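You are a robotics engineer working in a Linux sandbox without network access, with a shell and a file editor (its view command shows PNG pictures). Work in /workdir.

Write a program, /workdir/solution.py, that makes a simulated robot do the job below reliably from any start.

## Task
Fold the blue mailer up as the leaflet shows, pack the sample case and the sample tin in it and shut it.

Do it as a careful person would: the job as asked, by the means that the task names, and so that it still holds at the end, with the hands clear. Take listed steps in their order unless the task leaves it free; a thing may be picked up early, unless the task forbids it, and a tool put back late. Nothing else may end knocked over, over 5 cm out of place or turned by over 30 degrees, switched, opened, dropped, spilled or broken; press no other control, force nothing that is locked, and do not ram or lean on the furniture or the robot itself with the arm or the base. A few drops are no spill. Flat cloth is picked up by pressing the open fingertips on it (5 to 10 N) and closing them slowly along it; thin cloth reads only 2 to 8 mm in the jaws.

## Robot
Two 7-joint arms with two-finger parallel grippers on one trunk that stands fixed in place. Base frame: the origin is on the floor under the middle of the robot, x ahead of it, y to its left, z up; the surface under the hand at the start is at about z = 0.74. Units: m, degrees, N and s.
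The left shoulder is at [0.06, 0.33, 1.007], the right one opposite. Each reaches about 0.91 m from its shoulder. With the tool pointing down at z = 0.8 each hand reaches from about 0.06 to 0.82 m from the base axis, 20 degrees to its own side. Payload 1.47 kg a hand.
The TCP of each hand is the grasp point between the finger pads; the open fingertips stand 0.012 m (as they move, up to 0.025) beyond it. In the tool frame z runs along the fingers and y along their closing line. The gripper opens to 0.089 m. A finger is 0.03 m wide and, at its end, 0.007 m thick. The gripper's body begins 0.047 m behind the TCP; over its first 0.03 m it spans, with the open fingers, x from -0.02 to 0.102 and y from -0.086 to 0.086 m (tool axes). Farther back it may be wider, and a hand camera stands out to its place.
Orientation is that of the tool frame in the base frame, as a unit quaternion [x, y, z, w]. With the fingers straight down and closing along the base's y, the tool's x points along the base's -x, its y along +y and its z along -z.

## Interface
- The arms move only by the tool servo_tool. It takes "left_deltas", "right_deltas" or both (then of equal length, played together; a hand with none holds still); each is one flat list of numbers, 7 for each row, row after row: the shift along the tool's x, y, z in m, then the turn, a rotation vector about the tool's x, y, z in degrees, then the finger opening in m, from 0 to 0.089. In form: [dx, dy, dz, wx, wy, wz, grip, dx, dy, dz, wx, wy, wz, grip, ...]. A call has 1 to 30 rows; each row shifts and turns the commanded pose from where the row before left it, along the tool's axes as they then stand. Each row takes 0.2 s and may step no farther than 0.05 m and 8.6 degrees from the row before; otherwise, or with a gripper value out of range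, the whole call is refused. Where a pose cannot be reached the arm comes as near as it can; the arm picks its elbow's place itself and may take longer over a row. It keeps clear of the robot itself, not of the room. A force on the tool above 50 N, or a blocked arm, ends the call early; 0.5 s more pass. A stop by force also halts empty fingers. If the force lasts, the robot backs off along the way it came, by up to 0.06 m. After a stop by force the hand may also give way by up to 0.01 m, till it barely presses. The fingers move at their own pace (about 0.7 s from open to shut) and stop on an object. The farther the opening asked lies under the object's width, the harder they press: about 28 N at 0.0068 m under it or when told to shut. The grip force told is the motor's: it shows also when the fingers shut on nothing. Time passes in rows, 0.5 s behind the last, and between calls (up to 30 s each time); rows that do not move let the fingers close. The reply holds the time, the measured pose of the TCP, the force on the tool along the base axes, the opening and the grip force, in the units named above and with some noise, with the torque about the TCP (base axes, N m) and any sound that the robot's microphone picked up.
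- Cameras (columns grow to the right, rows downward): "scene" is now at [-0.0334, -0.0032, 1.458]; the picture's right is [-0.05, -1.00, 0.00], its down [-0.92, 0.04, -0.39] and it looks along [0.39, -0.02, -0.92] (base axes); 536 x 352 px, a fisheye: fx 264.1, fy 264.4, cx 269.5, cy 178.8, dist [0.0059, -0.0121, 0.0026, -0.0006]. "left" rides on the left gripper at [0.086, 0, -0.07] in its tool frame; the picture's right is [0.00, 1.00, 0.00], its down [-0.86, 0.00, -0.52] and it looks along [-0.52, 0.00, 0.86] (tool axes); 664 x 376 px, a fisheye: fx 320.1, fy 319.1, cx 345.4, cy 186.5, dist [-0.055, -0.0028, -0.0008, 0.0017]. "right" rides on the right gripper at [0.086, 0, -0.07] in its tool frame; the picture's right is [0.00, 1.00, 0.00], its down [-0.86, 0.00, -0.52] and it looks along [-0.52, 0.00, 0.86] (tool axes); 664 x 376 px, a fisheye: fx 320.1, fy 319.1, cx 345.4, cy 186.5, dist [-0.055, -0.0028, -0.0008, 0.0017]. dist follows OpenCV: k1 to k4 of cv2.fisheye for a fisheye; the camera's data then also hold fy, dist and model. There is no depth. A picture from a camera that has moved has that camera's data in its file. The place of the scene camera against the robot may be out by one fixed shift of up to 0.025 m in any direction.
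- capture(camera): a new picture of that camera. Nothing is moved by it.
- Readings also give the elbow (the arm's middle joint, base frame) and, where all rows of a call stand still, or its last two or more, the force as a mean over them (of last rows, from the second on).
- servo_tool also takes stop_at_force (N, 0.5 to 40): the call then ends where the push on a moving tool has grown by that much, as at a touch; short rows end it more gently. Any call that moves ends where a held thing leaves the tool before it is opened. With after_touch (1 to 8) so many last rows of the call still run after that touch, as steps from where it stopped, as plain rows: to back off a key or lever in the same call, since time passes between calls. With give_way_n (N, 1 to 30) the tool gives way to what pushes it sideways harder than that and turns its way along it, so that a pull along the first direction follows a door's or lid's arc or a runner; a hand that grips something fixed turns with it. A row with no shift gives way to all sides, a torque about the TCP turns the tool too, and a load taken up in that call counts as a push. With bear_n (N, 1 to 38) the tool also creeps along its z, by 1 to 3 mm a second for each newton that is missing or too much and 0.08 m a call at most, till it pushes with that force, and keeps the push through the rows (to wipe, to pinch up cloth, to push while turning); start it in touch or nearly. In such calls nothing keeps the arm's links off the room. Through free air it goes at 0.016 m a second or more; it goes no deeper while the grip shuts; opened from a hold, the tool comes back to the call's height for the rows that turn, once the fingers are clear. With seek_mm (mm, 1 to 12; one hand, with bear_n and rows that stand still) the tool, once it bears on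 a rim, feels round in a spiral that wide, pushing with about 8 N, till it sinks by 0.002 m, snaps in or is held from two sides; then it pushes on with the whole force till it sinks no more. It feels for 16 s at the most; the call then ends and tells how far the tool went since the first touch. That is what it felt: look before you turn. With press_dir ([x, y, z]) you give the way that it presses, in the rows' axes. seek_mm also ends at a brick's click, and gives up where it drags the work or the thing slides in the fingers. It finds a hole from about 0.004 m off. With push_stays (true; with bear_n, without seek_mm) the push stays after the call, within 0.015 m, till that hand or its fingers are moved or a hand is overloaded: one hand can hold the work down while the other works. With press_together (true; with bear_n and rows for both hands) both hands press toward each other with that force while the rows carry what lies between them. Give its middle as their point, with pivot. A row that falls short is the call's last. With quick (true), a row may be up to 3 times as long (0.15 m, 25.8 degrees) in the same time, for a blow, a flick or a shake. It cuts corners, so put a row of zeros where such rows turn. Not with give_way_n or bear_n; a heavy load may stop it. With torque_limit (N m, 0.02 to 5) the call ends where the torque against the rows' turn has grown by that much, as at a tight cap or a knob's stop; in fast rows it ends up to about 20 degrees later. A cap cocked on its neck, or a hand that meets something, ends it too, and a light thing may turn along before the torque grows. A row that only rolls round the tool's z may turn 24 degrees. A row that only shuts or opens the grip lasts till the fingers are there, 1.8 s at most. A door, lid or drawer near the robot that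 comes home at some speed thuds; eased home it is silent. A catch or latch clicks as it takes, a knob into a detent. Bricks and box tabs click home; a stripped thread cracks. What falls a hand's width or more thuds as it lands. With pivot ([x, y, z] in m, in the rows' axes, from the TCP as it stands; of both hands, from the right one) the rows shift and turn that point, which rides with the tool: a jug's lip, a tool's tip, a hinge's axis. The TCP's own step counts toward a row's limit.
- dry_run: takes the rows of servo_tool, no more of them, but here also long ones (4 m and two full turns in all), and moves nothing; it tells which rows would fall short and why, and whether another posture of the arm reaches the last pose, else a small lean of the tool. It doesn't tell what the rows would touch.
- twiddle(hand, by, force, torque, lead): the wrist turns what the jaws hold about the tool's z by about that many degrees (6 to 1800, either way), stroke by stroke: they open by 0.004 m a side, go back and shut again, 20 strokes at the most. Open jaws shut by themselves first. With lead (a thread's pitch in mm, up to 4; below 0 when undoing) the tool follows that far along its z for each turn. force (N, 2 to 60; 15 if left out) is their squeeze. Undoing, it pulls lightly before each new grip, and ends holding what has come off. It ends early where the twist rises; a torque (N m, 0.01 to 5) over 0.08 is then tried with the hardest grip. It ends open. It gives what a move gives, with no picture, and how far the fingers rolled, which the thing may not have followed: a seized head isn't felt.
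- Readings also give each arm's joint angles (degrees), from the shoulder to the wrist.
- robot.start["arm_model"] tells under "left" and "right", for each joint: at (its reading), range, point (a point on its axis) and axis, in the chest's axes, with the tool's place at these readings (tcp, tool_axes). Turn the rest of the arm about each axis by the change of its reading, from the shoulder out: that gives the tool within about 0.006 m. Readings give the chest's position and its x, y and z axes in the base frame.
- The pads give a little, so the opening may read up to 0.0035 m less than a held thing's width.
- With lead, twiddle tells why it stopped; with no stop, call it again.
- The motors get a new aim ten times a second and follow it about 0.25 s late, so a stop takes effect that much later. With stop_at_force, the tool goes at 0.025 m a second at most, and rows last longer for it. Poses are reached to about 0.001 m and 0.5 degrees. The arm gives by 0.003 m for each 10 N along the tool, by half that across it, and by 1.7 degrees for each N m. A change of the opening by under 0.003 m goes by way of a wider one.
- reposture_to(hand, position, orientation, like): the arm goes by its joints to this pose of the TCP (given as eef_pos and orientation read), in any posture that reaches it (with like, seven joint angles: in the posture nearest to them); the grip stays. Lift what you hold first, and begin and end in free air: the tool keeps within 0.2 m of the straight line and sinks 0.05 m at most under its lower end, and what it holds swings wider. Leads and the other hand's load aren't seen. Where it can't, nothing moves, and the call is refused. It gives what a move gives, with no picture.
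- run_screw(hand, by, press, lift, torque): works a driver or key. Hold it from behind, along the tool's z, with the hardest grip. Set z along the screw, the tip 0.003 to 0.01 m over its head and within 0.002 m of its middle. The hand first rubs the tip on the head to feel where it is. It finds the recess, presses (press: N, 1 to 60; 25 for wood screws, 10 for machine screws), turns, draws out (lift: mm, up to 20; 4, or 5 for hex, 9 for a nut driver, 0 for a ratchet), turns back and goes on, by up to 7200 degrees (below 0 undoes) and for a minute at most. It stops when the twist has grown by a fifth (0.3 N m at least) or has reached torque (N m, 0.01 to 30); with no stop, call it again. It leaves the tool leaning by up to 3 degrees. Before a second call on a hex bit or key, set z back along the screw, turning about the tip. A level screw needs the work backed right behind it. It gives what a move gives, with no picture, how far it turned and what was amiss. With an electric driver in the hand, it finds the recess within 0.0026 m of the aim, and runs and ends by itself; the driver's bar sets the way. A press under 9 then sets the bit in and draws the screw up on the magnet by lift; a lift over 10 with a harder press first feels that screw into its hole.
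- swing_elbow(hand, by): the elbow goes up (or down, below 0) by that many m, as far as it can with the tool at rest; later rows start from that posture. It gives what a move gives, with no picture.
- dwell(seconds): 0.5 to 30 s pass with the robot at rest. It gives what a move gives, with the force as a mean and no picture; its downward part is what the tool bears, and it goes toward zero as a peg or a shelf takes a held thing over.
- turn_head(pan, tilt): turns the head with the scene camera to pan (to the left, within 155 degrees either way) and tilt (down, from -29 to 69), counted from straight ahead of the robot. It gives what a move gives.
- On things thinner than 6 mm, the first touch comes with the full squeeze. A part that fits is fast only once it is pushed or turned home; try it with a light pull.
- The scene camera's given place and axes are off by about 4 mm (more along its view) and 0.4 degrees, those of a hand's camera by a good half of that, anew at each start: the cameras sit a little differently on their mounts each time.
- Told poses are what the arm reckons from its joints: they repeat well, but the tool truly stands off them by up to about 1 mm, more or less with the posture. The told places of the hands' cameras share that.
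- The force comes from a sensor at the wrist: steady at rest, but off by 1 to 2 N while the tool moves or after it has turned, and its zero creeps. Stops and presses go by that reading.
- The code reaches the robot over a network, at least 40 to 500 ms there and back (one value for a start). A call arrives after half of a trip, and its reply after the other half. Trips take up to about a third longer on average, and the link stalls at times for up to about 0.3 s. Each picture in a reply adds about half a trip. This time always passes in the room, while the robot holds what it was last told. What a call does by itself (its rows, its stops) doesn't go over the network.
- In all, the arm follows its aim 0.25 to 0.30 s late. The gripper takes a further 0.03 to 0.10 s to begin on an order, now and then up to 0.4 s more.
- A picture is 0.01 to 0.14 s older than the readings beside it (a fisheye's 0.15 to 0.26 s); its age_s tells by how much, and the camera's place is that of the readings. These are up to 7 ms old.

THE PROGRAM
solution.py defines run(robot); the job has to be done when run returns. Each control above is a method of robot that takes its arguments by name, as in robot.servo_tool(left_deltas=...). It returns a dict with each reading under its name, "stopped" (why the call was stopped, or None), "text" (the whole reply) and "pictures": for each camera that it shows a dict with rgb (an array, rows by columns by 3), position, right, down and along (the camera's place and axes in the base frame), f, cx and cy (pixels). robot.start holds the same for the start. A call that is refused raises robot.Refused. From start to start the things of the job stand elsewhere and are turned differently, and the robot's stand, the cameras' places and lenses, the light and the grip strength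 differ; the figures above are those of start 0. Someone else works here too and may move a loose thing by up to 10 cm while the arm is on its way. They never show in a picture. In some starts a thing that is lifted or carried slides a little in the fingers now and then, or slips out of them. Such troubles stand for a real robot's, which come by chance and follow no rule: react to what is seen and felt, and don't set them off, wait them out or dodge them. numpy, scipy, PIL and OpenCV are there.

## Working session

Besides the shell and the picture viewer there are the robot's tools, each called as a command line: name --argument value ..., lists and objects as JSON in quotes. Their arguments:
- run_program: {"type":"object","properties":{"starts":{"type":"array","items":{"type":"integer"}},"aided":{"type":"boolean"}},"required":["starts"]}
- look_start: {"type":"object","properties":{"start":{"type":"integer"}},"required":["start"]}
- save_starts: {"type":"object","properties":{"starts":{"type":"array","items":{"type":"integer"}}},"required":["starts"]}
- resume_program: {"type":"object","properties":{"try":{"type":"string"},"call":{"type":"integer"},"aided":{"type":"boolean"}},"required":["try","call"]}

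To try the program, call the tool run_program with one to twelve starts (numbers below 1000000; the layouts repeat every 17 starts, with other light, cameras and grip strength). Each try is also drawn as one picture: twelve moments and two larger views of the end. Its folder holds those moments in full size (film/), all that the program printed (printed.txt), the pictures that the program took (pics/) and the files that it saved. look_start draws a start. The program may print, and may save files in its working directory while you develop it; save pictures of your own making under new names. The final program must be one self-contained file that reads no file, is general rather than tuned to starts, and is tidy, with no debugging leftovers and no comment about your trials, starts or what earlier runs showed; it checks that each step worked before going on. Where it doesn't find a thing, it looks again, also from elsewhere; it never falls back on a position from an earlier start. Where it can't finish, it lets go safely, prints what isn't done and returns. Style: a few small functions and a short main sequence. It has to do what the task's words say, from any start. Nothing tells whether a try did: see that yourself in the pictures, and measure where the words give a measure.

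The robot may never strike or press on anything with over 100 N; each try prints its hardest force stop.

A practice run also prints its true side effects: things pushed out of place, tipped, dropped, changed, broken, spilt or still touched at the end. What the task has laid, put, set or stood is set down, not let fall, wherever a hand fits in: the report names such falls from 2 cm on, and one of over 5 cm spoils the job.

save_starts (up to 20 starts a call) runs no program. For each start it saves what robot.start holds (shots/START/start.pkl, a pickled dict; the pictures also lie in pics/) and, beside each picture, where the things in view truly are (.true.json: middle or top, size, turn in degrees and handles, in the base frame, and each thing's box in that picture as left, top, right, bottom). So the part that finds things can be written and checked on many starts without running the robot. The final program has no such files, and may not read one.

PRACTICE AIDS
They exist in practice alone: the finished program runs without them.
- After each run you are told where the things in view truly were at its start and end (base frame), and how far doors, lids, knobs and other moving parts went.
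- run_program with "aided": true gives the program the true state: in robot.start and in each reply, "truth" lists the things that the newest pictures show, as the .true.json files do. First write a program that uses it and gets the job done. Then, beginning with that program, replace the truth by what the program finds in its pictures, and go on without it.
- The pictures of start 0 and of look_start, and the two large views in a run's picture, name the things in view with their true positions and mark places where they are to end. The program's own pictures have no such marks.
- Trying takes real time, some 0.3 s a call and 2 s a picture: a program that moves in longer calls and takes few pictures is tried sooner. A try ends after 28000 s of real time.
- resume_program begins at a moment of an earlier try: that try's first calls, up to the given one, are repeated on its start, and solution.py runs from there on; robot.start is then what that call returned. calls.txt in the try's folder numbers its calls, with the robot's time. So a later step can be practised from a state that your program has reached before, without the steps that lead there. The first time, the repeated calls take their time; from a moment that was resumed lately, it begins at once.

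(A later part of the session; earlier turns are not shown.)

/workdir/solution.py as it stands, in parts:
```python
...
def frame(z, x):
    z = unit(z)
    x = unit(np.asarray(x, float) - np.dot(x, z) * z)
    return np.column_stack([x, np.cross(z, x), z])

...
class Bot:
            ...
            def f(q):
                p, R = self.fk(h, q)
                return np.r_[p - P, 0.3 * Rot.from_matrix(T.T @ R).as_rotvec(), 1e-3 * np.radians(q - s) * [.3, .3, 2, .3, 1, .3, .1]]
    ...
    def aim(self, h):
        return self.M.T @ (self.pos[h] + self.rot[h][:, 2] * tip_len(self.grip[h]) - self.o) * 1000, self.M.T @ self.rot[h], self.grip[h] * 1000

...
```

```bash
mkdir -p /workdir/p && cd /workdir
cat > p/motion.py <<'E'
"""Fold the blue mailer, pack the sample case and the sample tin in it and shut it.

Lengths are in mm and angles in degrees. In the room's frame u points to the robot's right, v ahead and z up from
the table. The mailer's frame lies in the middle of its base, with v toward the lid.
"""
import re

import cv2
import numpy as np
from scipy import ndimage
from scipy.optimize import least_squares
from scipy.spatial.transform import Rotation as Rot

HANDS = ("left", "right")
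OTHER = {"left": "right", "right": "left"}
SIGN = {"left": -1, "right": 1}
U, V, UP = np.eye(3)
ROOM_AXES = np.array([[0.0, 1, 0], [-1, 0, 0], [0, 0, 1]])
ROOM_ORIGIN = np.array([0, 0, 0.74])
SHOULDER = np.array([330.0, 60, 267])
WIDE = 89


class Failed(Exception):
    """A step could not be finished."""


# ---------------------------------------------------------------- geometry

def sind(a):
    return np.sin(np.radians(a))


def cosd(a):
    return np.cos(np.radians(a))


def wrap(a, period=360):
    return (a + period / 2) % period - period / 2


def heading(v):
    return np.degrees(np.arctan2(v[1], v[0]))


def toward(a):
    return np.array([cosd(a), sind(a), 0])


def unit(v):
    return np.asarray(v, float) / np.linalg.norm(v)


def turn(axis, angle):
    return cv2.Rodrigues(unit(axis) * np.radians(angle))[0]


def lean(side, angle, camera):
    """Tool axes of a hand that leans toward `side` by `angle`, its camera toward `camera`."""
    z = -unit(side) * sind(angle) - UP * cosd(angle)
    x = unit(camera - (camera @ z) * z)
    return np.column_stack([x, np.cross(z, x), z])


def upright(camera):
    return lean(U, 0, camera)


def tip_length(opening):
    """How far the fingertips stand beyond the TCP."""
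    return np.sqrt(55 ** 2 - (opening / 2 - 9) ** 2) - 30


def own(hand, tip, axes, opening):
    """Mirror a pose for the left hand: in a hand's own terms +u is always its own side."""
    flip = np.diag([SIGN[hand], 1, 1])
    return flip @ tip, flip @ axes @ np.diag([1, SIGN[hand], 1]), opening


def pad_at(point, axes, opening):
    """Pose with the tip of the lower finger's pad at `point`."""
    return point + axes[:, 1] * np.sign(axes[2, 1]) * opening / 2, axes, opening


def touch(point, normal, axes):
    """Pose in which the shut fingers just touch a surface at `point`."""
    x, y, z = normal @ axes
    return point + normal * (15 * abs(x) + max(6.5 * abs(y), 13 * abs(y) + 10 * z)), axes, 0


def on_flap(hinge, flat, folded, radius, angle, axes, gap=0):
    """Pose with the shut fingers on the outside of a flap that has turned from `flat` toward `folded`."""
    normal = flat * sind(angle) - folded * cosd(angle)
    return touch(hinge + radius * (flat * cosd(angle) + folded * sind(angle)) + (1.5 + gap) * normal, normal, axes)


# ---------------------------------------------------------------- moving the hands

class Arms:
    """Moves the hands through poses (fingertip, tool axes, opening), given in their own terms in the work frame."""

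    def __init__(self, robot):
        self.robot = robot
        self.read = dict(robot.start)
        self.aim = {h: (*self.measured(h), min(WIDE, max(0, self.opening(h)))) for h in HANDS}
        self.work_at((0, 0, 0))

    def work_at(self, place):
        """Put the work frame at a place (u, v, turn) in the room."""
        self.place = np.array(place, float)
        self.origin = ROOM_ORIGIN + ROOM_AXES[:, :2] @ self.place[:2] / 1000
        self.axes = ROOM_AXES @ turn(UP, place[2])

    def call(self, name, **arguments):
        self.read.update(getattr(self.robot, name)(**arguments))
        return self.read

    def measured(self, hand):
        return np.array(self.read[hand + "_eef_pos"]), Rot.from_quat(self.read[hand + "_orientation"]).as_matrix()

    def opening(self, hand):
        return self.read[hand + "_opening"] * 1000

    def force(self, hand):
        return self.axes.T @ self.read[hand + "_force"] * [SIGN[hand], 1, 1]

    def to_base(self, hand, pose):
        tip, axes, opening = own(hand, *pose)
        return self.origin + self.axes @ (tip - axes[:, 2] * tip_length(opening)) / 1000, self.axes @ axes, opening

    def from_base(self, hand, tcp, axes, opening):
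        tip = (tcp - self.origin) * 1000 + axes[:, 2] * tip_length(opening)
        return own(hand, self.axes.T @ tip, self.axes.T @ axes, opening)

    def pose(self, hand):
        """The commanded pose."""
        return self.from_base(hand, *self.aim[hand])

    def tip(self, hand):
        """The measured fingertip."""
        return self.from_base(hand, *self.measured(hand), self.opening(hand))[0]

    def attitude(self, hand, tip, axes):
        """Lean (two numbers) and roll of the tool, the roll unwrapped round the middle of the wrist's range."""
        across = np.cross(-UP, axes[:, 2]) + 1e-12
        angle = np.degrees(np.arctan2(np.linalg.norm(across), -axes[2, 2]))
        u, v, yaw = self.place * [SIGN[hand], 1, SIGN[hand]]
        away = heading(turn(UP, yaw) @ tip + [u, v, 0] - SHOULDER) - yaw
        return np.array([*unit(across)[:2] * angle, away + wrap(heading(turn(across, -angle) @ axes[:, 0]) - away)])

    def plan(self, hand, way, step):
        """Cut a way into rows. A waypoint is a whole pose (a tuple) or only a new fingertip."""
        last, rows = self.pose(hand), []
        for point in way:
            pose = point if isinstance(point, tuple) else (point, *last[1:])
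            a, b = (np.r_[p[0], self.attitude(hand, *p[:2]), p[2]] for p in (last, pose))
            need = np.linalg.norm((b - a)[:3]) / step, np.linalg.norm((b - a)[3:6]) / 6.8, abs(b - a)[6] / 23, 1
            for c in np.linspace(a, b, int(np.ceil(max(need))) + 1)[1:]:
                axes = Rot.from_rotvec([c[3], c[4], 0], degrees=True).as_matrix() @ upright(toward(c[5]))
                rows.append(self.to_base(hand, (c[:3], axes, c[6])))
            last = pose
        return rows

    def deltas(self, hand, rows):
        out = []
        for (p, r, _), (q, s, opening) in zip([self.aim[hand]] + rows, rows):
            out += [*r.T @ (q - p), *Rot.from_matrix(r.T @ s).as_rotvec(degrees=True), np.clip(opening, 0, WIDE) / 1000]
        return [float(x) for x in out]

    def play(self, plans, **options):
        """Send the rows. Returns why they were cut short, or None."""
        count = max(map(len, plans.values()))
        plans = {h: rows + rows[-1:] * (count - len(rows)) for h, rows in plans.items()}
        while any(plans.values()):
            rows = {h + "_deltas": self.deltas(h, rows[:30]) for h, rows in plans.items()}
            stopped = self.call("servo_tool", **rows, **options)["stopped"]
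            astray = stopped or "bear_n" in options or "out of reach" in self.read["text"]
            if stopped:
                self.wait(0.5)
            for h, rows in plans.items():
                self.aim[h] = (*self.measured(h), rows[:30][-1][2]) if astray else rows[:30][-1]
            if stopped and "held thing" not in stopped:
                return stopped
            for h, rows in plans.items():
                rest = rows[int(re.search(r"row (\d+)", stopped)[1]) - 1 if stopped else 30:]
                plans[h] = self.plan(h, [self.from_base(h, *rest[0])], 20) + rest[1:] if stopped else rest
        return None

    def go(self, hand, *way, step=40, **options):
        return self.play({hand: self.plan(hand, way, step)}, **options)

    def go_each(self, ways, step=40, **options):
        return self.play({h: self.plan(h, way, step) for h, way in ways.items()}, **options)

    def go_both(self, *way, step=40, **options):
        return self.go_each({h: way for h in HANDS}, step, **options)

    def wait(self, seconds):
        self.call("dwell", seconds=seconds)

    def insist(self, hand, limit=22):
        """Make up for the arm's give, so that a loaded fingertip gets where it was sent."""
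        goal = self.pose(hand)[0]
        for _ in range(4):
            lag = goal - self.tip(hand)
            if np.linalg.norm(lag) < 1.5 or np.linalg.norm(self.force(hand)) > limit:
                break
            self.go(hand, self.pose(hand)[0] + lag, step=4)

    def press(self, hand, newtons=24):
        """Press down where the hand stands and keep pressing while the other hand works."""
        tcp, axes, _ = self.aim[hand]
        inward = unit((ROOM_AXES @ (SHOULDER * [SIGN[hand], 1, 1]) / 1000 - tcp) * [1, 1, 0])
        self.play({hand: [self.aim[hand]] * 8}, bear_n=newtons, push_stays=True,
                  press_dir=(axes.T @ unit(0.4 * inward - UP)).tolist())

    def forward(self, hand, joints):
        model = self.read["arm_model"][hand]
        axes, origin = np.eye(3), np.array(self.read["chest position"])
        for point, axis, angle in zip(np.array(model["point"]), model["axis"], joints - model["at"]):
            joint = turn(axis, angle)
            origin, axes = origin + axes @ (point - joint @ point), axes @ joint
        return axes @ model["tcp"] + origin, axes @ np.transpose(model["tool_axes"])

    def elbow_up(self, hand, tip, axes):
        """Go to a pose in the posture with the elbow up and the joints near the middle of their ranges."""
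        tcp, axes, opening = self.to_base(hand, (tip, axes, self.aim[hand][2]))
        neutral = np.array([30.0, 20, 0, 100, 0, 50, 0])

        def miss(joints):
            p, r = self.forward(hand, joints)
            return np.r_[p - tcp, 0.3 * Rot.from_matrix(axes.T @ r).as_rotvec(),
                         1e-4 * np.radians(joints - neutral) * [3, 3, 20, 3, 10, 3, 1]]

        self.call("reposture_to", hand=hand, position=tcp.tolist(), orientation=Rot.from_matrix(axes).as_quat().tolist(),
                  like=least_squares(miss, neutral, max_nfev=40).x.tolist())
        self.aim[hand] = (*self.measured(hand), opening)
E
cat > p/dev.py <<'E'


# ---------------------------------------------------------------- DEV
import pickle, os
np.set_printoptions(precision=1, suppress=True, linewidth=200)
def print(*a, **k):
    with open('log.txt', 'a') as f:
        f.write(' '.join(str(x) for x in a) + '\n')
_call = Arms.call
NCALL = [0]
def _logged(self, name, **k):
    r = _call(self, name, **k); NCALL[0] += 1
    if r.get('stopped') and name not in ('capture',): print('   !', r['stopped'][:90])
    for l in r['text'].split('\n'):
        if l.split(':')[0] not in r and 'allow a turn' not in l and l != 'taken' or l.startswith('sound'): print('   |', l[:200])
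    return r
Arms.call = _logged
def truth(a): return {t['name'].replace('blue mailer ', ''): t for t in a.read.get('truth', [])}
def true_place(a):
    T = truth(a); m = T['blue mailer']; A = [(0, 0)]; B = [m['centre'][:2]]
    for n, uv in {'front wall': (0, -54), 'back wall': (0, 54), 'right outer wall': (93.2, 0), 'left outer wall': (-93.2, 0), 'lid': (0, 117.1), 'tuck flap': (0, 221.7),
                  'right wall top': (156.3, 0), 'left wall top': (-156.3, 0), 'right inner wall': (163.2, 0), 'left inner wall': (-163.2, 0)}.items():
        if n in T and T[n]['pivot'][2] < 0.7445: A.append(uv); B.append(T[n]['pivot'][:2])
    A = np.array(A) @ [1, 1j] / 1000; B = np.array(B) @ [1, 1j]
    t = np.angle(np.sum((B - B.mean()) * np.conj(A - A.mean())) + 0.003 * np.exp(1j * np.radians(m['yaw'])))
    o = B.mean() - A.mean() * np.exp(1j * t)
    return np.array([-o.imag * 1000, o.real * 1000, wrap(np.degrees(t) + 90)])
SEEN = {}
def show(a, label, hands=HANDS):
    T = truth(a); f = lambda v: ','.join('%.0f' % x for x in v).replace('-0', '0'); s = ''
    for n in sorted(T):
        if 'now' in T[n] and abs(T[n]['now'] - SEEN.get(n, 0)) > 1.5:
            SEEN[n] = T[n]['now']; s += ' %s=%.0f' % (''.join(w[0] for w in n.split()), SEEN[n])
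    if 'blue mailer' in T: s = f(true_place(a) - a.place) + (' tilt%d' % T['blue mailer']['tilt'] if T['blue mailer']['tilt'] else '') + s
    print(label, '#%d t%.0f' % (NCALL[0], a.read['clock']), *['%s %s F%s g%.0f' % (h[0].upper(), f(a.tip(h)), f(a.force(h)), a.opening(h)) for h in ([hands] if isinstance(hands, str) else hands) if a.tip(h)[2] < 200], '|', s)
def snap(a, *cams):
    for c in cams: a.call('capture', camera=c)
def refit(a): a.work_at(true_place(a))
E
cat > p/fold.py <<'E'


# ---------------------------------------------------------------- folding

def hold(arms, hand, u, v, axes, opening, over=110):
    """Pin the base to the table."""
    z = 6 + 15 * abs(axes[2, 0]) + (opening / 2 + 6.5) * abs(axes[2, 1])
    arms.go(hand, ([u, v, over], axes, opening), [u, v, z + 15])
    arms.go(hand, [u, v, z], step=8)
    arms.press(hand)


def unhold(arms, hand, rise=100):
    tip, axes, opening = arms.pose(hand)
    arms.go(hand, (tip + 3 * UP, axes, opening + 9), tip + rise * UP)


def lift_wings(arms):
    """Lift the lid's wings off the table by their edges, so that a finger fits under them."""
    def edge(r, z):
        return pad_at([82.2 + r, 180, z], lean(U, 5, V), 60)
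    arms.go_both(edge(60, 60), edge(60, 8))
    arms.go_both(edge(60, -2), edge(48, -2), step=3); show(arms, 'edge')
    arms.go_both(*[edge(53 * cosd(a) - 5, 53 * sind(a) - 1) for a in range(3, 43, 3)]); show(arms, 'arc')
    arms.go_both(edge(63, 35), edge(63, 75), step=12); show(arms, 'wings')


def raise_back_wall(arms):
    def fork(a):
        axes = lean(U, 45 + a / 8, V)
        axes = turn(axes[:, 2], -0.75 * a) @ axes
        opening = WIDE - a / 4
        return [89, 54, 1.5] + turn(U, a) @ [0, 126, 3.5] - axes[:, 1] * opening / 2, axes, opening
    scoop = lean(U, 45, V)
    arms.go("right", pad_at([143, 180, 40], scoop, WIDE), pad_at([143, 180, 5], scoop, WIDE), step=20)
    arms.go("right", fork(0), step=5); show(arms, 'scoop')
    arms.go("right", *[fork(a) for a in range(5, 106, 5)]); show(arms, 'fork')
    arms.wait(3)
    arms.go("right", *[fork(a) for a in range(95, 64, -10)], fork(65)[0] + [70, 0, 10]); show(arms, 'released')


def crease_back_wall(arms, over):
    def stick(a, u=76, gap=0):
        return on_flap([u, 54, 1.5], V, UP, 47, a, lean(toward(25), 60, V), gap)
    arms.go("right", stick(64, 190, 8), stick(64, gap=8)); show(arms, 'behind')
    arms.go("right", *[stick(a) for a in np.linspace(70, over, 18)]); show(arms, 'over')
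    arms.insist("right"); show(arms, 'insist')
    snap(arms, 'right')
    arms.wait(5); show(arms, 'held')
    arms.go("right", *[stick(a) for a in range(140, 74, -10)], stick(75, 200, 8)); show(arms, 'back wall')


def crease_front_wall(arms, over):
    axes = lean(-V, 45, U)
    def stick(a, gap=0):
        return on_flap([55, -54, 1.5], -V, UP, 50, a, axes, gap)
    def under(a):
        return np.array([55, -54 - 62 * cosd(a) + 8, 62 * sind(a) - 26]), axes, 0
    arms.go("right", ([200, -60, 120], lean(U, 30, V), 0), ([70, -150, 60], axes, 0), under(-8)[0] - 30 * V, under(-8), step=30); show(arms, 'under')
    arms.go("right", *[under(a) for a in range(-4, 41, 4)]); show(arms, 'lifted')
    arms.go("right", *[stick(a) for a in np.linspace(48, over, 20)]); show(arms, 'over')
    arms.insist("right"); show(arms, 'insist')
    snap(arms, 'right')
    arms.wait(5); show(arms, 'held')
    arms.go("right", *[stick(a) for a in range(140, 74, -10)], [70, -130, 90]); show(arms, 'front wall')


def crease_ear(arms, hand, end, over):
    """end is 1 for the back ear and -1 for the front ear."""
    def stick(a, gap=0):
        side = toward(-12 * np.clip(a / 120, 0, 1) if end > 0 else 0)
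        return on_flap([90, 54 * end, 24], U, -V * end, 33, a, lean(side, 65, -side), gap)
    tip, axes, _ = stick(0, 8)
    arms.go(hand, (tip + [50, 0, 70], axes, 0), tip + [40, 0, 0], tip)
    arms.go(hand, *[stick(a) for a in np.linspace(5, over, 20)]); show(arms, 'over')
    arms.insist(hand, 8); show(arms, 'insist', hand)
    snap(arms, hand)
    arms.wait(5)
    arms.go(hand, *[stick(a) for a in range(140, 69, -15)], [170, 20 * end, 40]); show(arms, 'ear')


def lift_side(arms, hand):
    def edge(u, z, tilt=4, opening=70):
        return pad_at([u, 0, z], lean(U, tilt, V), opening)
    arms.go(hand, edge(250, 70), edge(236, 8))
    arms.go(hand, edge(236, -2.5), edge(218, -2.5), step=3); show(arms, 'edge')
    arms.go(hand, *[edge(154 + 64 * cosd(a), 64 * sind(a) - 2) for a in range(3, 31, 3)]); show(arms, 'arc')
    arms.go(hand, *[edge(154 + 64 * cosd(a), 64 * sind(a) - 2) for a in range(34, 55, 4)]); show(arms, 'arc')
    arms.go(hand, edge(240, 50), edge(245, 30, 45, WIDE), edge(235, 5, 45, WIDE), step=15); show(arms, 'released')
    arms.go(hand, edge(205, 5, 45, WIDE), step=5); show(arms, 'scoop')
    arms.go(hand, *[edge(93.2 + 110 * cosd(a), 110 * sind(a), 45, WIDE) for a in range(5, 96, 5)]); show(arms, 'up')
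    snap(arms, hand)
    arms.wait(3)
    arms.go(hand, *[edge(93.2 + 110 * cosd(a), 110 * sind(a), 45, WIDE) for a in range(85, 44, -10)], edge(230, 110, 45, WIDE)); show(arms, 'released')


def roll_side(arms, hand):
    def outer(u, z, tilt, opening):
        axes = turn(U, 12 * (1 - tilt / 50)) @ lean(U, tilt, V)
        return np.array([u, 0, z]) - axes[:, 1] * opening / 2, axes, opening
    arms.go(hand, outer(230, 75, 55, 0), outer(165, 70, 55, 0)); show(arms, 'start')
    for w in ((135, 80, 55, 0), (115, 65, 50, 30), (105, 52, 45, 50), (101, 50, 35, 50), (99, 50, 22, 50), (97, 50, 10, 50), (95, 50, 0, 50), (95, 35, 0, 48), (95, 22, 0, 40), (95, 22, 0, 22), (95, 22, 0, 12), (92, 22, 0, 4)):
        arms.go(hand, outer(*w), step=6); show(arms, 'roll', hand)
        if w[2] in (45, 10) or w[3] == 4: snap(arms, hand)
    arms.go(hand, outer(110, 22, 0, 40)); show(arms, 'open')
    arms.go(hand, outer(110, 100, 0, 40)); show(arms, 'up')


GRIPS = [(((154.5, 60.5), 37), ((-154.5, -60.5), -143)),
         (((154.5, -60.5), -37), ((-154.5, 60.5), 143)),
         (((94, 222), 45), ((-154.5, -60.5), -135)),
         (((-94, 222), 135), ((154.5, -60.5), -45)),
         (((35, 284.5), 90), ((35, -123), -90))]


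def carry(arms, grip, goal):
    start = arms.place
    change = np.array([*goal[:2] - start[:2], wrap(goal[2] - start[2])])
    ends = dict(zip(HANDS, sorted(grip, key=lambda end: turn(UP, start[2] + change[2] / 2)[0, :2] @ end[0])))
    def pose(hand, part, gap, z):
        point, outward = ends[hand]
        u, v, yaw = start + part * change
        camera = np.sign(toward(start[2] + change[2] / 2) @ [-0.4 * SIGN[hand], 1, 0]) * toward(yaw)
        return own(hand, turn(UP, yaw) @ ([*point, z] + gap * toward(outward)) + [u, v, 0], upright(camera), 0)
    def move(*way, step=40):
        arms.go_each({h: [pose(h, *w) for w in way] for h in HANDS}, step)
    arms.work_at((0, 0, 0))
    move((0, 16, 60), (0, 16, 8))
    move((0, 16, -1.5), (0, -3, -1.5), step=4); show(arms, 'gripped')
    move(*[(part, -3, -1.5) for part in np.linspace(0, 1, 20)]); show(arms, 'carried')
    move((1, 6, -1.5), (1, 6, 8), step=5)
    move((1, 6, 60))


def home(arms):
    arms.work_at((0, 0, 0))
    arms.go_both([400, 420, 300])
    for h in HANDS:
        arms.elbow_up(h, [400, 380, 230], upright(V))
E
cat > p/m1.py <<'E'
def run(robot):
    arms = Arms(robot); arms.call('turn_head', pan=0, tilt=52)
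    home(arms); snap(arms, 'scene'); refit(arms)
    carry(arms, GRIPS[0], np.array([80, 405, 0.])); refit(arms)
    lift_wings(arms); refit(arms)
    arms.go('right', pad_at([190, 180, 60], lean(U, 45, V), WIDE))
    hold(arms, 'left', -15, -28, lean(-V, 18, -V), 50); refit(arms)
    raise_back_wall(arms); crease_back_wall(arms, 152)
    unhold(arms, 'left', 15); refit(arms); show(arms, 'RESUME')
    hold(arms, 'left', 45, 27, lean(-V, 8, -V), 50, 20); refit(arms)
    crease_front_wall(arms, 154)
    unhold(arms, 'left', 15); refit(arms); show(arms, 'RESUME')
    hold(arms, 'left', 66, 0, upright(-V), 10, 20); refit(arms)
    arms.go('right', ([200, -100, 120], lean(U, 30, V), 0))
    crease_ear(arms, 'right', 1, 157); crease_ear(arms, 'right', -1, 157); refit(arms)
    lift_side(arms, 'right'); refit(arms)
    roll_side(arms, 'right')
    snap(arms, 'scene', 'right'); show(arms, 'end')
E
cat > build.sh <<'E'
#!/bin/bash
# build.sh main [mock starts]
cd /workdir; m=$1; shift
cat p/motion.py $(ls p/see.py 2>/dev/null) p/fold.py p/dev.py p/$m.py > solution.py
[ $# -gt 0 ] && timeout 550 python3 mock.py "$@" 2>&1 | cut -c1-170 | tail -25
exit 0
E
chmod +x build.sh; ./build.sh m1 11
```

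```text
MOCK call 22 run:422 raise_back_wall:274 go:190 play:176 _logged:388 short 0 hands 12 table 13
MOCK call 24 run:422 raise_back_wall:276 go:190 play:176 _logged:388 short 0 hands 10 table 15
MOCK call 34 run:425 crease_front_wall:296 go:190 play:176 _logged:388 short 30 hands 70 table -37 ('right', [19, -102, 139, 166, 115, 53, 127])
MOCK call 35 run:425 crease_front_wall:297 go:190 play:176 _logged:388 short 0 hands 58 table -32
MOCK call 44 run:428 go:190 play:176 _logged:388 short 38 hands 109 table 16 ('right', [-86, -71, 59, 159, 66, 110, -66])
MOCK call 74 run:431 roll_side:340 go:190 play:176 _logged:388 short 0 hands 14 table 16
MOCK call 75 run:431 roll_side:340 go:190 play:176 _logged:388 short 0 hands 14 table 16
MOCK call 76 run:431 roll_side:340 go:190 play:176 _logged:388 short 0 hands 18 table 16
mock ok 11 84 calls 204 s
```

```bash
cd /workdir && ls && cat build.sh && cat p/motion.py
```

```text
build.sh
kin.py
mock.py
mont.py
p
pics
runs
shots
solution.py
src
start0
tools.py
v
#!/bin/bash
# build.sh main [mock starts]
cd /workdir; m=$1; shift
cat p/motion.py $(ls p/see.py 2>/dev/null) p/fold.py p/dev.py p/$m.py > solution.py
[ $# -gt 0 ] && timeout 550 python3 mock.py "$@" 2>&1 | cut -c1-170 | tail -25
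exit 0
"""Fold the blue mailer, pack the sample case and the sample tin in it and shut it.

Lengths are in mm and angles in degrees. In the room's frame u points to the robot's right, v ahead and z up from
the table. The mailer's frame lies in the middle of its base, with v toward the lid.
"""
import re

import cv2
import numpy as np
from scipy import ndimage
from scipy.optimize import least_squares
from scipy.spatial.transform import Rotation as Rot

HANDS = ("left", "right")
OTHER = {"left": "right", "right": "left"}
SIGN = {"left": -1, "right": 1}
U, V, UP = np.eye(3)
ROOM_AXES = np.array([[0.0, 1, 0], [-1, 0, 0], [0, 0, 1]])
ROOM_ORIGIN = np.array([0, 0, 0.74])
SHOULDER = np.array([330.0, 60, 267])
WIDE = 89


class Failed(Exception):
    """A step could not be finished."""


# ---------------------------------------------------------------- geometry

def sind(a):
    return np.sin(np.radians(a))


def cosd(a):
    return np.cos(np.radians(a))


def wrap(a, period=360):
    return (a + period / 2) % period - period / 2


def heading(v):
    return np.degrees(np.arctan2(v[1], v[0]))


def toward(a):
    return np.array([cosd(a), sind(a), 0])


def unit(v):
    return np.asarray(v, float) / np.linalg.norm(v)


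def turn(axis, angle):
    return cv2.Rodrigues(unit(axis) * np.radians(angle))[0]


def lean(side, angle, camera):
    """Tool axes of a hand that leans toward `side` by `angle`, its camera toward `camera`."""
    z = -unit(side) * sind(angle) - UP * cosd(angle)
    x = unit(camera - (camera @ z) * z)
    return np.column_stack([x, np.cross(z, x), z])


def upright(camera):
    return lean(U, 0, camera)


def tip_length(opening):
    """How far the fingertips stand beyond the TCP."""
    return np.sqrt(55 ** 2 - (opening / 2 - 9) ** 2) - 30


def own(hand, tip, axes, opening):
    """Mirror a pose for the left hand: in a hand's own terms +u is always its own side."""
    flip = np.diag([SIGN[hand], 1, 1])
    return flip @ tip, flip @ axes @ np.diag([1, SIGN[hand], 1]), opening


def pad_at(point, axes, opening):
    """Pose with the tip of the lower finger's pad at `point`."""
    return point + axes[:, 1] * np.sign(axes[2, 1]) * opening / 2, axes, opening


def touch(point, normal, axes):
    """Pose in which the shut fingers just touch a surface at `point`."""
    x, y, z = normal @ axes
    return point + normal * (15 * abs(x) + max(6.5 * abs(y), 13 * abs(y) + 10 * z)), axes, 0


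def on_flap(hinge, flat, folded, radius, angle, axes, gap=0):
    """Pose with the shut fingers on the outside of a flap that has turned from `flat` toward `folded`."""
    normal = flat * sind(angle) - folded * cosd(angle)
    return touch(hinge + radius * (flat * cosd(angle) + folded * sind(angle)) + (1.5 + gap) * normal, normal, axes)


# ---------------------------------------------------------------- moving the hands

class Arms:
    """Moves the hands through poses (fingertip, tool axes, opening), given in their own terms in the work frame."""

    def __init__(self, robot):
        self.robot = robot
        self.read = dict(robot.start)
        self.aim = {h: (*self.measured(h), min(WIDE, max(0, self.opening(h)))) for h in HANDS}
        self.work_at((0, 0, 0))

    def work_at(self, place):
        """Put the work frame at a place (u, v, turn) in the room."""
        self.place = np.array(place, float)
        self.origin = ROOM_ORIGIN + ROOM_AXES[:, :2] @ self.place[:2] / 1000
        self.axes = ROOM_AXES @ turn(UP, place[2])

    def call(self, name, **arguments):
        self.read.update(getattr(self.robot, name)(**arguments))
        return self.read

    def measured(self, hand):
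        return np.array(self.read[hand + "_eef_pos"]), Rot.from_quat(self.read[hand + "_orientation"]).as_matrix()

    def opening(self, hand):
        return self.read[hand + "_opening"] * 1000

    def force(self, hand):
        return self.axes.T @ self.read[hand + "_force"] * [SIGN[hand], 1, 1]

    def to_base(self, hand, pose):
        tip, axes, opening = own(hand, *pose)
        return self.origin + self.axes @ (tip - axes[:, 2] * tip_length(opening)) / 1000, self.axes @ axes, opening

    def from_base(self, hand, tcp, axes, opening):
        tip = (tcp - self.origin) * 1000 + axes[:, 2] * tip_length(opening)
        return own(hand, self.axes.T @ tip, self.axes.T @ axes, opening)

    def pose(self, hand):
        """The commanded pose."""
        return self.from_base(hand, *self.aim[hand])

    def tip(self, hand):
        """The measured fingertip."""
        return self.from_base(hand, *self.measured(hand), self.opening(hand))[0]

    def attitude(self, hand, tip, axes):
        """Lean (two numbers) and roll of the tool, the roll unwrapped round the middle of the wrist's range."""
        across = np.cross(-UP, axes[:, 2]) + 1e-12
        angle = np.degrees(np.arctan2(np.linalg.norm(across), -axes[2, 2]))
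        u, v, yaw = self.place * [SIGN[hand], 1, SIGN[hand]]
        away = heading(turn(UP, yaw) @ tip + [u, v, 0] - SHOULDER) - yaw
        return np.array([*unit(across)[:2] * angle, away + wrap(heading(turn(across, -angle) @ axes[:, 0]) - away)])

    def plan(self, hand, way, step):
        """Cut a way into rows. A waypoint is a whole pose (a tuple) or only a new fingertip."""
        last, rows = self.pose(hand), []
        for point in way:
            pose = point if isinstance(point, tuple) else (point, *last[1:])
            a, b = (np.r_[p[0], self.attitude(hand, *p[:2]), p[2]] for p in (last, pose))
            need = np.linalg.norm((b - a)[:3]) / step, np.linalg.norm((b - a)[3:6]) / 6.8, abs(b - a)[6] / 23, 1
            for c in np.linspace(a, b, int(np.ceil(max(need))) + 1)[1:]:
                axes = Rot.from_rotvec([c[3], c[4], 0], degrees=True).as_matrix() @ upright(toward(c[5]))
                rows.append(self.to_base(hand, (c[:3], axes, c[6])))
            last = pose
        return rows

    def deltas(self, hand, rows):
        out = []
        for (p, r, _), (q, s, opening) in zip([self.aim[hand]] + rows, rows):
            out += [*r.T @ (q - p), *Rot.from_matrix(r.T @ s).as_rotvec(degrees=True), np.clip(opening, 0, WIDE) / 1000]
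        return [float(x) for x in out]

    def play(self, plans, **options):
        """Send the rows. Returns why they were cut short, or None."""
        count = max(map(len, plans.values()))
        plans = {h: rows + rows[-1:] * (count - len(rows)) for h, rows in plans.items()}
        while any(plans.values()):
            rows = {h + "_deltas": self.deltas(h, rows[:30]) for h, rows in plans.items()}
            stopped = self.call("servo_tool", **rows, **options)["stopped"]
            astray = stopped or "bear_n" in options or "out of reach" in self.read["text"]
            if stopped:
                self.wait(0.5)
            for h, rows in plans.items():
                self.aim[h] = (*self.measured(h), rows[:30][-1][2]) if astray else rows[:30][-1]
            if stopped and "held thing" not in stopped:
                return stopped
            for h, rows in plans.items():
                rest = rows[int(re.search(r"row (\d+)", stopped)[1]) - 1 if stopped else 30:]
                plans[h] = self.plan(h, [self.from_base(h, *rest[0])], 20) + rest[1:] if stopped else rest
        return None

    def go(self, hand, *way, step=40, **options):
        return self.play({hand: self.plan(hand, way, step)}, **options)

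    def go_each(self, ways, step=40, **options):
        return self.play({h: self.plan(h, way, step) for h, way in ways.items()}, **options)

    def go_both(self, *way, step=40, **options):
        return self.go_each({h: way for h in HANDS}, step, **options)

    def wait(self, seconds):
        self.call("dwell", seconds=seconds)

    def insist(self, hand, limit=22):
        """Make up for the arm's give, so that a loaded fingertip gets where it was sent."""
        goal = self.pose(hand)[0]
        for _ in range(4):
            lag = goal - self.tip(hand)
            if np.linalg.norm(lag) < 1.5 or np.linalg.norm(self.force(hand)) > limit:
                break
            self.go(hand, self.pose(hand)[0] + lag, step=4)

    def press(self, hand, newtons=24):
        """Press down where the hand stands and keep pressing while the other hand works."""
        tcp, axes, _ = self.aim[hand]
        inward = unit((ROOM_AXES @ (SHOULDER * [SIGN[hand], 1, 1]) / 1000 - tcp) * [1, 1, 0])
        self.play({hand: [self.aim[hand]] * 8}, bear_n=newtons, push_stays=True,
                  press_dir=(axes.T @ unit(0.4 * inward - UP)).tolist())

    def forward(self, hand, joints):
        model = self.read["arm_model"][hand]
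        axes, origin = np.eye(3), np.array(self.read["chest position"])
        for point, axis, angle in zip(np.array(model["point"]), model["axis"], joints - model["at"]):
            joint = turn(axis, angle)
            origin, axes = origin + axes @ (point - joint @ point), axes @ joint
        return axes @ model["tcp"] + origin, axes @ np.transpose(model["tool_axes"])

    def elbow_up(self, hand, tip, axes):
        """Go to a pose in the posture with the elbow up and the joints near the middle of their ranges."""
        tcp, axes, opening = self.to_base(hand, (tip, axes, self.aim[hand][2]))
        neutral = np.array([30.0, 20, 0, 100, 0, 50, 0])

        def miss(joints):
            p, r = self.forward(hand, joints)
            return np.r_[p - tcp, 0.3 * Rot.from_matrix(axes.T @ r).as_rotvec(),
                         1e-4 * np.radians(joints - neutral) * [3, 3, 20, 3, 10, 3, 1]]

        self.call("reposture_to", hand=hand, position=tcp.tolist(), orientation=Rot.from_matrix(axes).as_quat().tolist(),
                  like=least_squares(miss, neutral, max_nfev=40).x.tolist())
        self.aim[hand] = (*self.measured(hand), opening)
```

```bash
cd /workdir && cat p/fold.py && cat p/dev.py && cat p/m1.py
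```

```text
# ---------------------------------------------------------------- folding

def hold(arms, hand, u, v, axes, opening, over=110):
    """Pin the base to the table."""
    z = 6 + 15 * abs(axes[2, 0]) + (opening / 2 + 6.5) * abs(axes[2, 1])
    arms.go(hand, ([u, v, over], axes, opening), [u, v, z + 15])
    arms.go(hand, [u, v, z], step=8)
    arms.press(hand)


def unhold(arms, hand, rise=100):
    tip, axes, opening = arms.pose(hand)
    arms.go(hand, (tip + 3 * UP, axes, opening + 9), tip + rise * UP)


def lift_wings(arms):
    """Lift the lid's wings off the table by their edges, so that a finger fits under them."""
    def edge(r, z):
        return pad_at([82.2 + r, 180, z], lean(U, 5, V), 60)
    arms.go_both(edge(60, 60), edge(60, 8))
    arms.go_both(edge(60, -2), edge(48, -2), step=3); show(arms, 'edge')
    arms.go_both(*[edge(53 * cosd(a) - 5, 53 * sind(a) - 1) for a in range(3, 43, 3)]); show(arms, 'arc')
    arms.go_both(edge(63, 35), edge(63, 75), step=12); show(arms, 'wings')


def raise_back_wall(arms):
    def fork(a):
        axes = lean(U, 45 + a / 8, V)
        axes = turn(axes[:, 2], -0.75 * a) @ axes
        opening = WIDE - a / 4
        return [89, 54, 1.5] + turn(U, a) @ [0, 126, 3.5] - axes[:, 1] * opening / 2, axes, opening
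    scoop = lean(U, 45, V)
    arms.go("right", pad_at([143, 180, 40], scoop, WIDE), pad_at([143, 180, 5], scoop, WIDE), step=20)
    arms.go("right", fork(0), step=5); show(arms, 'scoop')
    arms.go("right", *[fork(a) for a in range(5, 106, 5)]); show(arms, 'fork')
    arms.wait(3)
    arms.go("right", *[fork(a) for a in range(95, 64, -10)], fork(65)[0] + [70, 0, 10]); show(arms, 'released')


def crease_back_wall(arms, over):
    def stick(a, u=76, gap=0):
        return on_flap([u, 54, 1.5], V, UP, 47, a, lean(toward(25), 60, V), gap)
    arms.go("right", stick(64, 190, 8), stick(64, gap=8)); show(arms, 'behind')
    arms.go("right", *[stick(a) for a in np.linspace(70, over, 18)]); show(arms, 'over')
    arms.insist("right"); show(arms, 'insist')
    snap(arms, 'right')
    arms.wait(5); show(arms, 'held')
    arms.go("right", *[stick(a) for a in range(140, 74, -10)], stick(75, 200, 8)); show(arms, 'back wall')


def crease_front_wall(arms, over):
    axes = lean(-V, 45, U)
    def stick(a, gap=0):
        return on_flap([55, -54, 1.5], -V, UP, 50, a, axes, gap)
    def under(a):
        return np.array([55, -54 - 62 * cosd(a) + 8, 62 * sind(a) - 26]), axes, 0
    arms.go("right", ([200, -60, 120], lean(U, 30, V), 0), ([70, -150, 60], axes, 0), under(-8)[0] - 30 * V, under(-8), step=30); show(arms, 'under')
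    arms.go("right", *[under(a) for a in range(-4, 41, 4)]); show(arms, 'lifted')
    arms.go("right", *[stick(a) for a in np.linspace(48, over, 20)]); show(arms, 'over')
    arms.insist("right"); show(arms, 'insist')
    snap(arms, 'right')
    arms.wait(5); show(arms, 'held')
    arms.go("right", *[stick(a) for a in range(140, 74, -10)], [70, -130, 90]); show(arms, 'front wall')


def crease_ear(arms, hand, end, over):
    """end is 1 for the back ear and -1 for the front ear."""
    def stick(a, gap=0):
        side = toward(-12 * np.clip(a / 120, 0, 1) if end > 0 else 0)
        return on_flap([90, 54 * end, 24], U, -V * end, 33, a, lean(side, 65, -side), gap)
    tip, axes, _ = stick(0, 8)
    arms.go(hand, (tip + [50, 0, 70], axes, 0), tip + [40, 0, 0], tip)
    arms.go(hand, *[stick(a) for a in np.linspace(5, over, 20)]); show(arms, 'over')
    arms.insist(hand, 8); show(arms, 'insist', hand)
    snap(arms, hand)
    arms.wait(5)
    arms.go(hand, *[stick(a) for a in range(140, 69, -15)], [170, 20 * end, 40]); show(arms, 'ear')


def lift_side(arms, hand):
    def edge(u, z, tilt=4, opening=70):
        return pad_at([u, 0, z], lean(U, tilt, V), opening)
    arms.go(hand, edge(250, 70), edge(236, 8))
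    arms.go(hand, edge(236, -2.5), edge(218, -2.5), step=3); show(arms, 'edge')
    arms.go(hand, *[edge(154 + 64 * cosd(a), 64 * sind(a) - 2) for a in range(3, 31, 3)]); show(arms, 'arc')
    arms.go(hand, *[edge(154 + 64 * cosd(a), 64 * sind(a) - 2) for a in range(34, 55, 4)]); show(arms, 'arc')
    arms.go(hand, edge(240, 50), edge(245, 30, 45, WIDE), edge(235, 5, 45, WIDE), step=15); show(arms, 'released')
    arms.go(hand, edge(205, 5, 45, WIDE), step=5); show(arms, 'scoop')
    arms.go(hand, *[edge(93.2 + 110 * cosd(a), 110 * sind(a), 45, WIDE) for a in range(5, 96, 5)]); show(arms, 'up')
    snap(arms, hand)
    arms.wait(3)
    arms.go(hand, *[edge(93.2 + 110 * cosd(a), 110 * sind(a), 45, WIDE) for a in range(85, 44, -10)], edge(230, 110, 45, WIDE)); show(arms, 'released')


def roll_side(arms, hand):
    def outer(u, z, tilt, opening):
        axes = turn(U, 12 * (1 - tilt / 50)) @ lean(U, tilt, V)
        return np.array([u, 0, z]) - axes[:, 1] * opening / 2, axes, opening
    arms.go(hand, outer(230, 75, 55, 0), outer(165, 70, 55, 0)); show(arms, 'start')
    for w in ((135, 80, 55, 0), (115, 65, 50, 30), (105, 52, 45, 50), (101, 50, 35, 50), (99, 50, 22, 50), (97, 50, 10, 50), (95, 50, 0, 50), (95, 35, 0, 48), (95, 22, 0, 40), (95, 22, 0, 22), (95, 22, 0, 12), (92, 22, 0, 4)):
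        arms.go(hand, outer(*w), step=6); show(arms, 'roll', hand)
        if w[2] in (45, 10) or w[3] == 4: snap(arms, hand)
    arms.go(hand, outer(110, 22, 0, 40)); show(arms, 'open')
    arms.go(hand, outer(110, 100, 0, 40)); show(arms, 'up')


GRIPS = [(((154.5, 60.5), 37), ((-154.5, -60.5), -143)),
         (((154.5, -60.5), -37), ((-154.5, 60.5), 143)),
         (((94, 222), 45), ((-154.5, -60.5), -135)),
         (((-94, 222), 135), ((154.5, -60.5), -45)),
         (((35, 284.5), 90), ((35, -123), -90))]


def carry(arms, grip, goal):
    start = arms.place
    change = np.array([*goal[:2] - start[:2], wrap(goal[2] - start[2])])
    ends = dict(zip(HANDS, sorted(grip, key=lambda end: turn(UP, start[2] + change[2] / 2)[0, :2] @ end[0])))
    def pose(hand, part, gap, z):
        point, outward = ends[hand]
        u, v, yaw = start + part * change
        camera = np.sign(toward(start[2] + change[2] / 2) @ [-0.4 * SIGN[hand], 1, 0]) * toward(yaw)
        return own(hand, turn(UP, yaw) @ ([*point, z] + gap * toward(outward)) + [u, v, 0], upright(camera), 0)
    def move(*way, step=40):
        arms.go_each({h: [pose(h, *w) for w in way] for h in HANDS}, step)
    arms.work_at((0, 0, 0))
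    move((0, 16, 60), (0, 16, 8))
    move((0, 16, -1.5), (0, -3, -1.5), step=4); show(arms, 'gripped')
    move(*[(part, -3, -1.5) for part in np.linspace(0, 1, 20)]); show(arms, 'carried')
    move((1, 6, -1.5), (1, 6, 8), step=5)
    move((1, 6, 60))


def home(arms):
    arms.work_at((0, 0, 0))
    arms.go_both([400, 420, 300])
    for h in HANDS:
        arms.elbow_up(h, [400, 380, 230], upright(V))


# ---------------------------------------------------------------- DEV
import pickle, os
np.set_printoptions(precision=1, suppress=True, linewidth=200)
def print(*a, **k):
    with open('log.txt', 'a') as f:
        f.write(' '.join(str(x) for x in a) + '\n')
_call = Arms.call
NCALL = [0]
def _logged(self, name, **k):
    r = _call(self, name, **k); NCALL[0] += 1
    if r.get('stopped') and name not in ('capture',): print('   !', r['stopped'][:90])
    for l in r['text'].split('\n'):
        if l.split(':')[0] not in r and 'allow a turn' not in l and l != 'taken' or l.startswith('sound'): print('   |', l[:200])
    return r
Arms.call = _logged
def truth(a): return {t['name'].replace('blue mailer ', ''): t for t in a.read.get('truth', [])}
def true_place(a):
    T = truth(a); m = T['blue mailer']; A = [(0, 0)]; B = [m['centre'][:2]]
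    for n, uv in {'front wall': (0, -54), 'back wall': (0, 54), 'right outer wall': (93.2, 0), 'left outer wall': (-93.2, 0), 'lid': (0, 117.1), 'tuck flap': (0, 221.7),
                  'right wall top': (156.3, 0), 'left wall top': (-156.3, 0), 'right inner wall': (163.2, 0), 'left inner wall': (-163.2, 0)}.items():
        if n in T and T[n]['pivot'][2] < 0.7445: A.append(uv); B.append(T[n]['pivot'][:2])
    A = np.array(A) @ [1, 1j] / 1000; B = np.array(B) @ [1, 1j]
    t = np.angle(np.sum((B - B.mean()) * np.conj(A - A.mean())) + 0.003 * np.exp(1j * np.radians(m['yaw'])))
    o = B.mean() - A.mean() * np.exp(1j * t)
    return np.array([-o.imag * 1000, o.real * 1000, wrap(np.degrees(t) + 90)])
SEEN = {}
def show(a, label, hands=HANDS):
    T = truth(a); f = lambda v: ','.join('%.0f' % x for x in v).replace('-0', '0'); s = ''
    for n in sorted(T):
        if 'now' in T[n] and abs(T[n]['now'] - SEEN.get(n, 0)) > 1.5:
            SEEN[n] = T[n]['now']; s += ' %s=%.0f' % (''.join(w[0] for w in n.split()), SEEN[n])
    if 'blue mailer' in T: s = f(true_place(a) - a.place) + (' tilt%d' % T['blue mailer']['tilt'] if T['blue mailer']['tilt'] else '') + s
    print(label, '#%d t%.0f' % (NCALL[0], a.read['clock']), *['%s %s F%s g%.0f' % (h[0].upper(), f(a.tip(h)), f(a.force(h)), a.opening(h)) for h in ([hands] if isinstance(hands, str) else hands) if a.tip(h)[2] < 200], '|', s)
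def snap(a, *cams):
    for c in cams: a.call('capture', camera=c)
def refit(a): a.work_at(true_place(a))
def run(robot):
    arms = Arms(robot); arms.call('turn_head', pan=0, tilt=52)
    home(arms); snap(arms, 'scene'); refit(arms)
    carry(arms, GRIPS[0], np.array([80, 405, 0.])); refit(arms)
    lift_wings(arms); refit(arms)
    arms.go('right', pad_at([190, 180, 60], lean(U, 45, V), WIDE))
    hold(arms, 'left', -15, -28, lean(-V, 18, -V), 50); refit(arms)
    raise_back_wall(arms); crease_back_wall(arms, 152)
    unhold(arms, 'left', 15); refit(arms); show(arms, 'RESUME')
    hold(arms, 'left', 45, 27, lean(-V, 8, -V), 50, 20); refit(arms)
    crease_front_wall(arms, 154)
    unhold(arms, 'left', 15); refit(arms); show(arms, 'RESUME')
    hold(arms, 'left', 66, 0, upright(-V), 10, 20); refit(arms)
    arms.go('right', ([200, -100, 120], lean(U, 30, V), 0))
    crease_ear(arms, 'right', 1, 157); crease_ear(arms, 'right', -1, 157); refit(arms)
    lift_side(arms, 'right'); refit(arms)
    roll_side(arms, 'right')
    snap(arms, 'scene', 'right'); show(arms, 'end')
```

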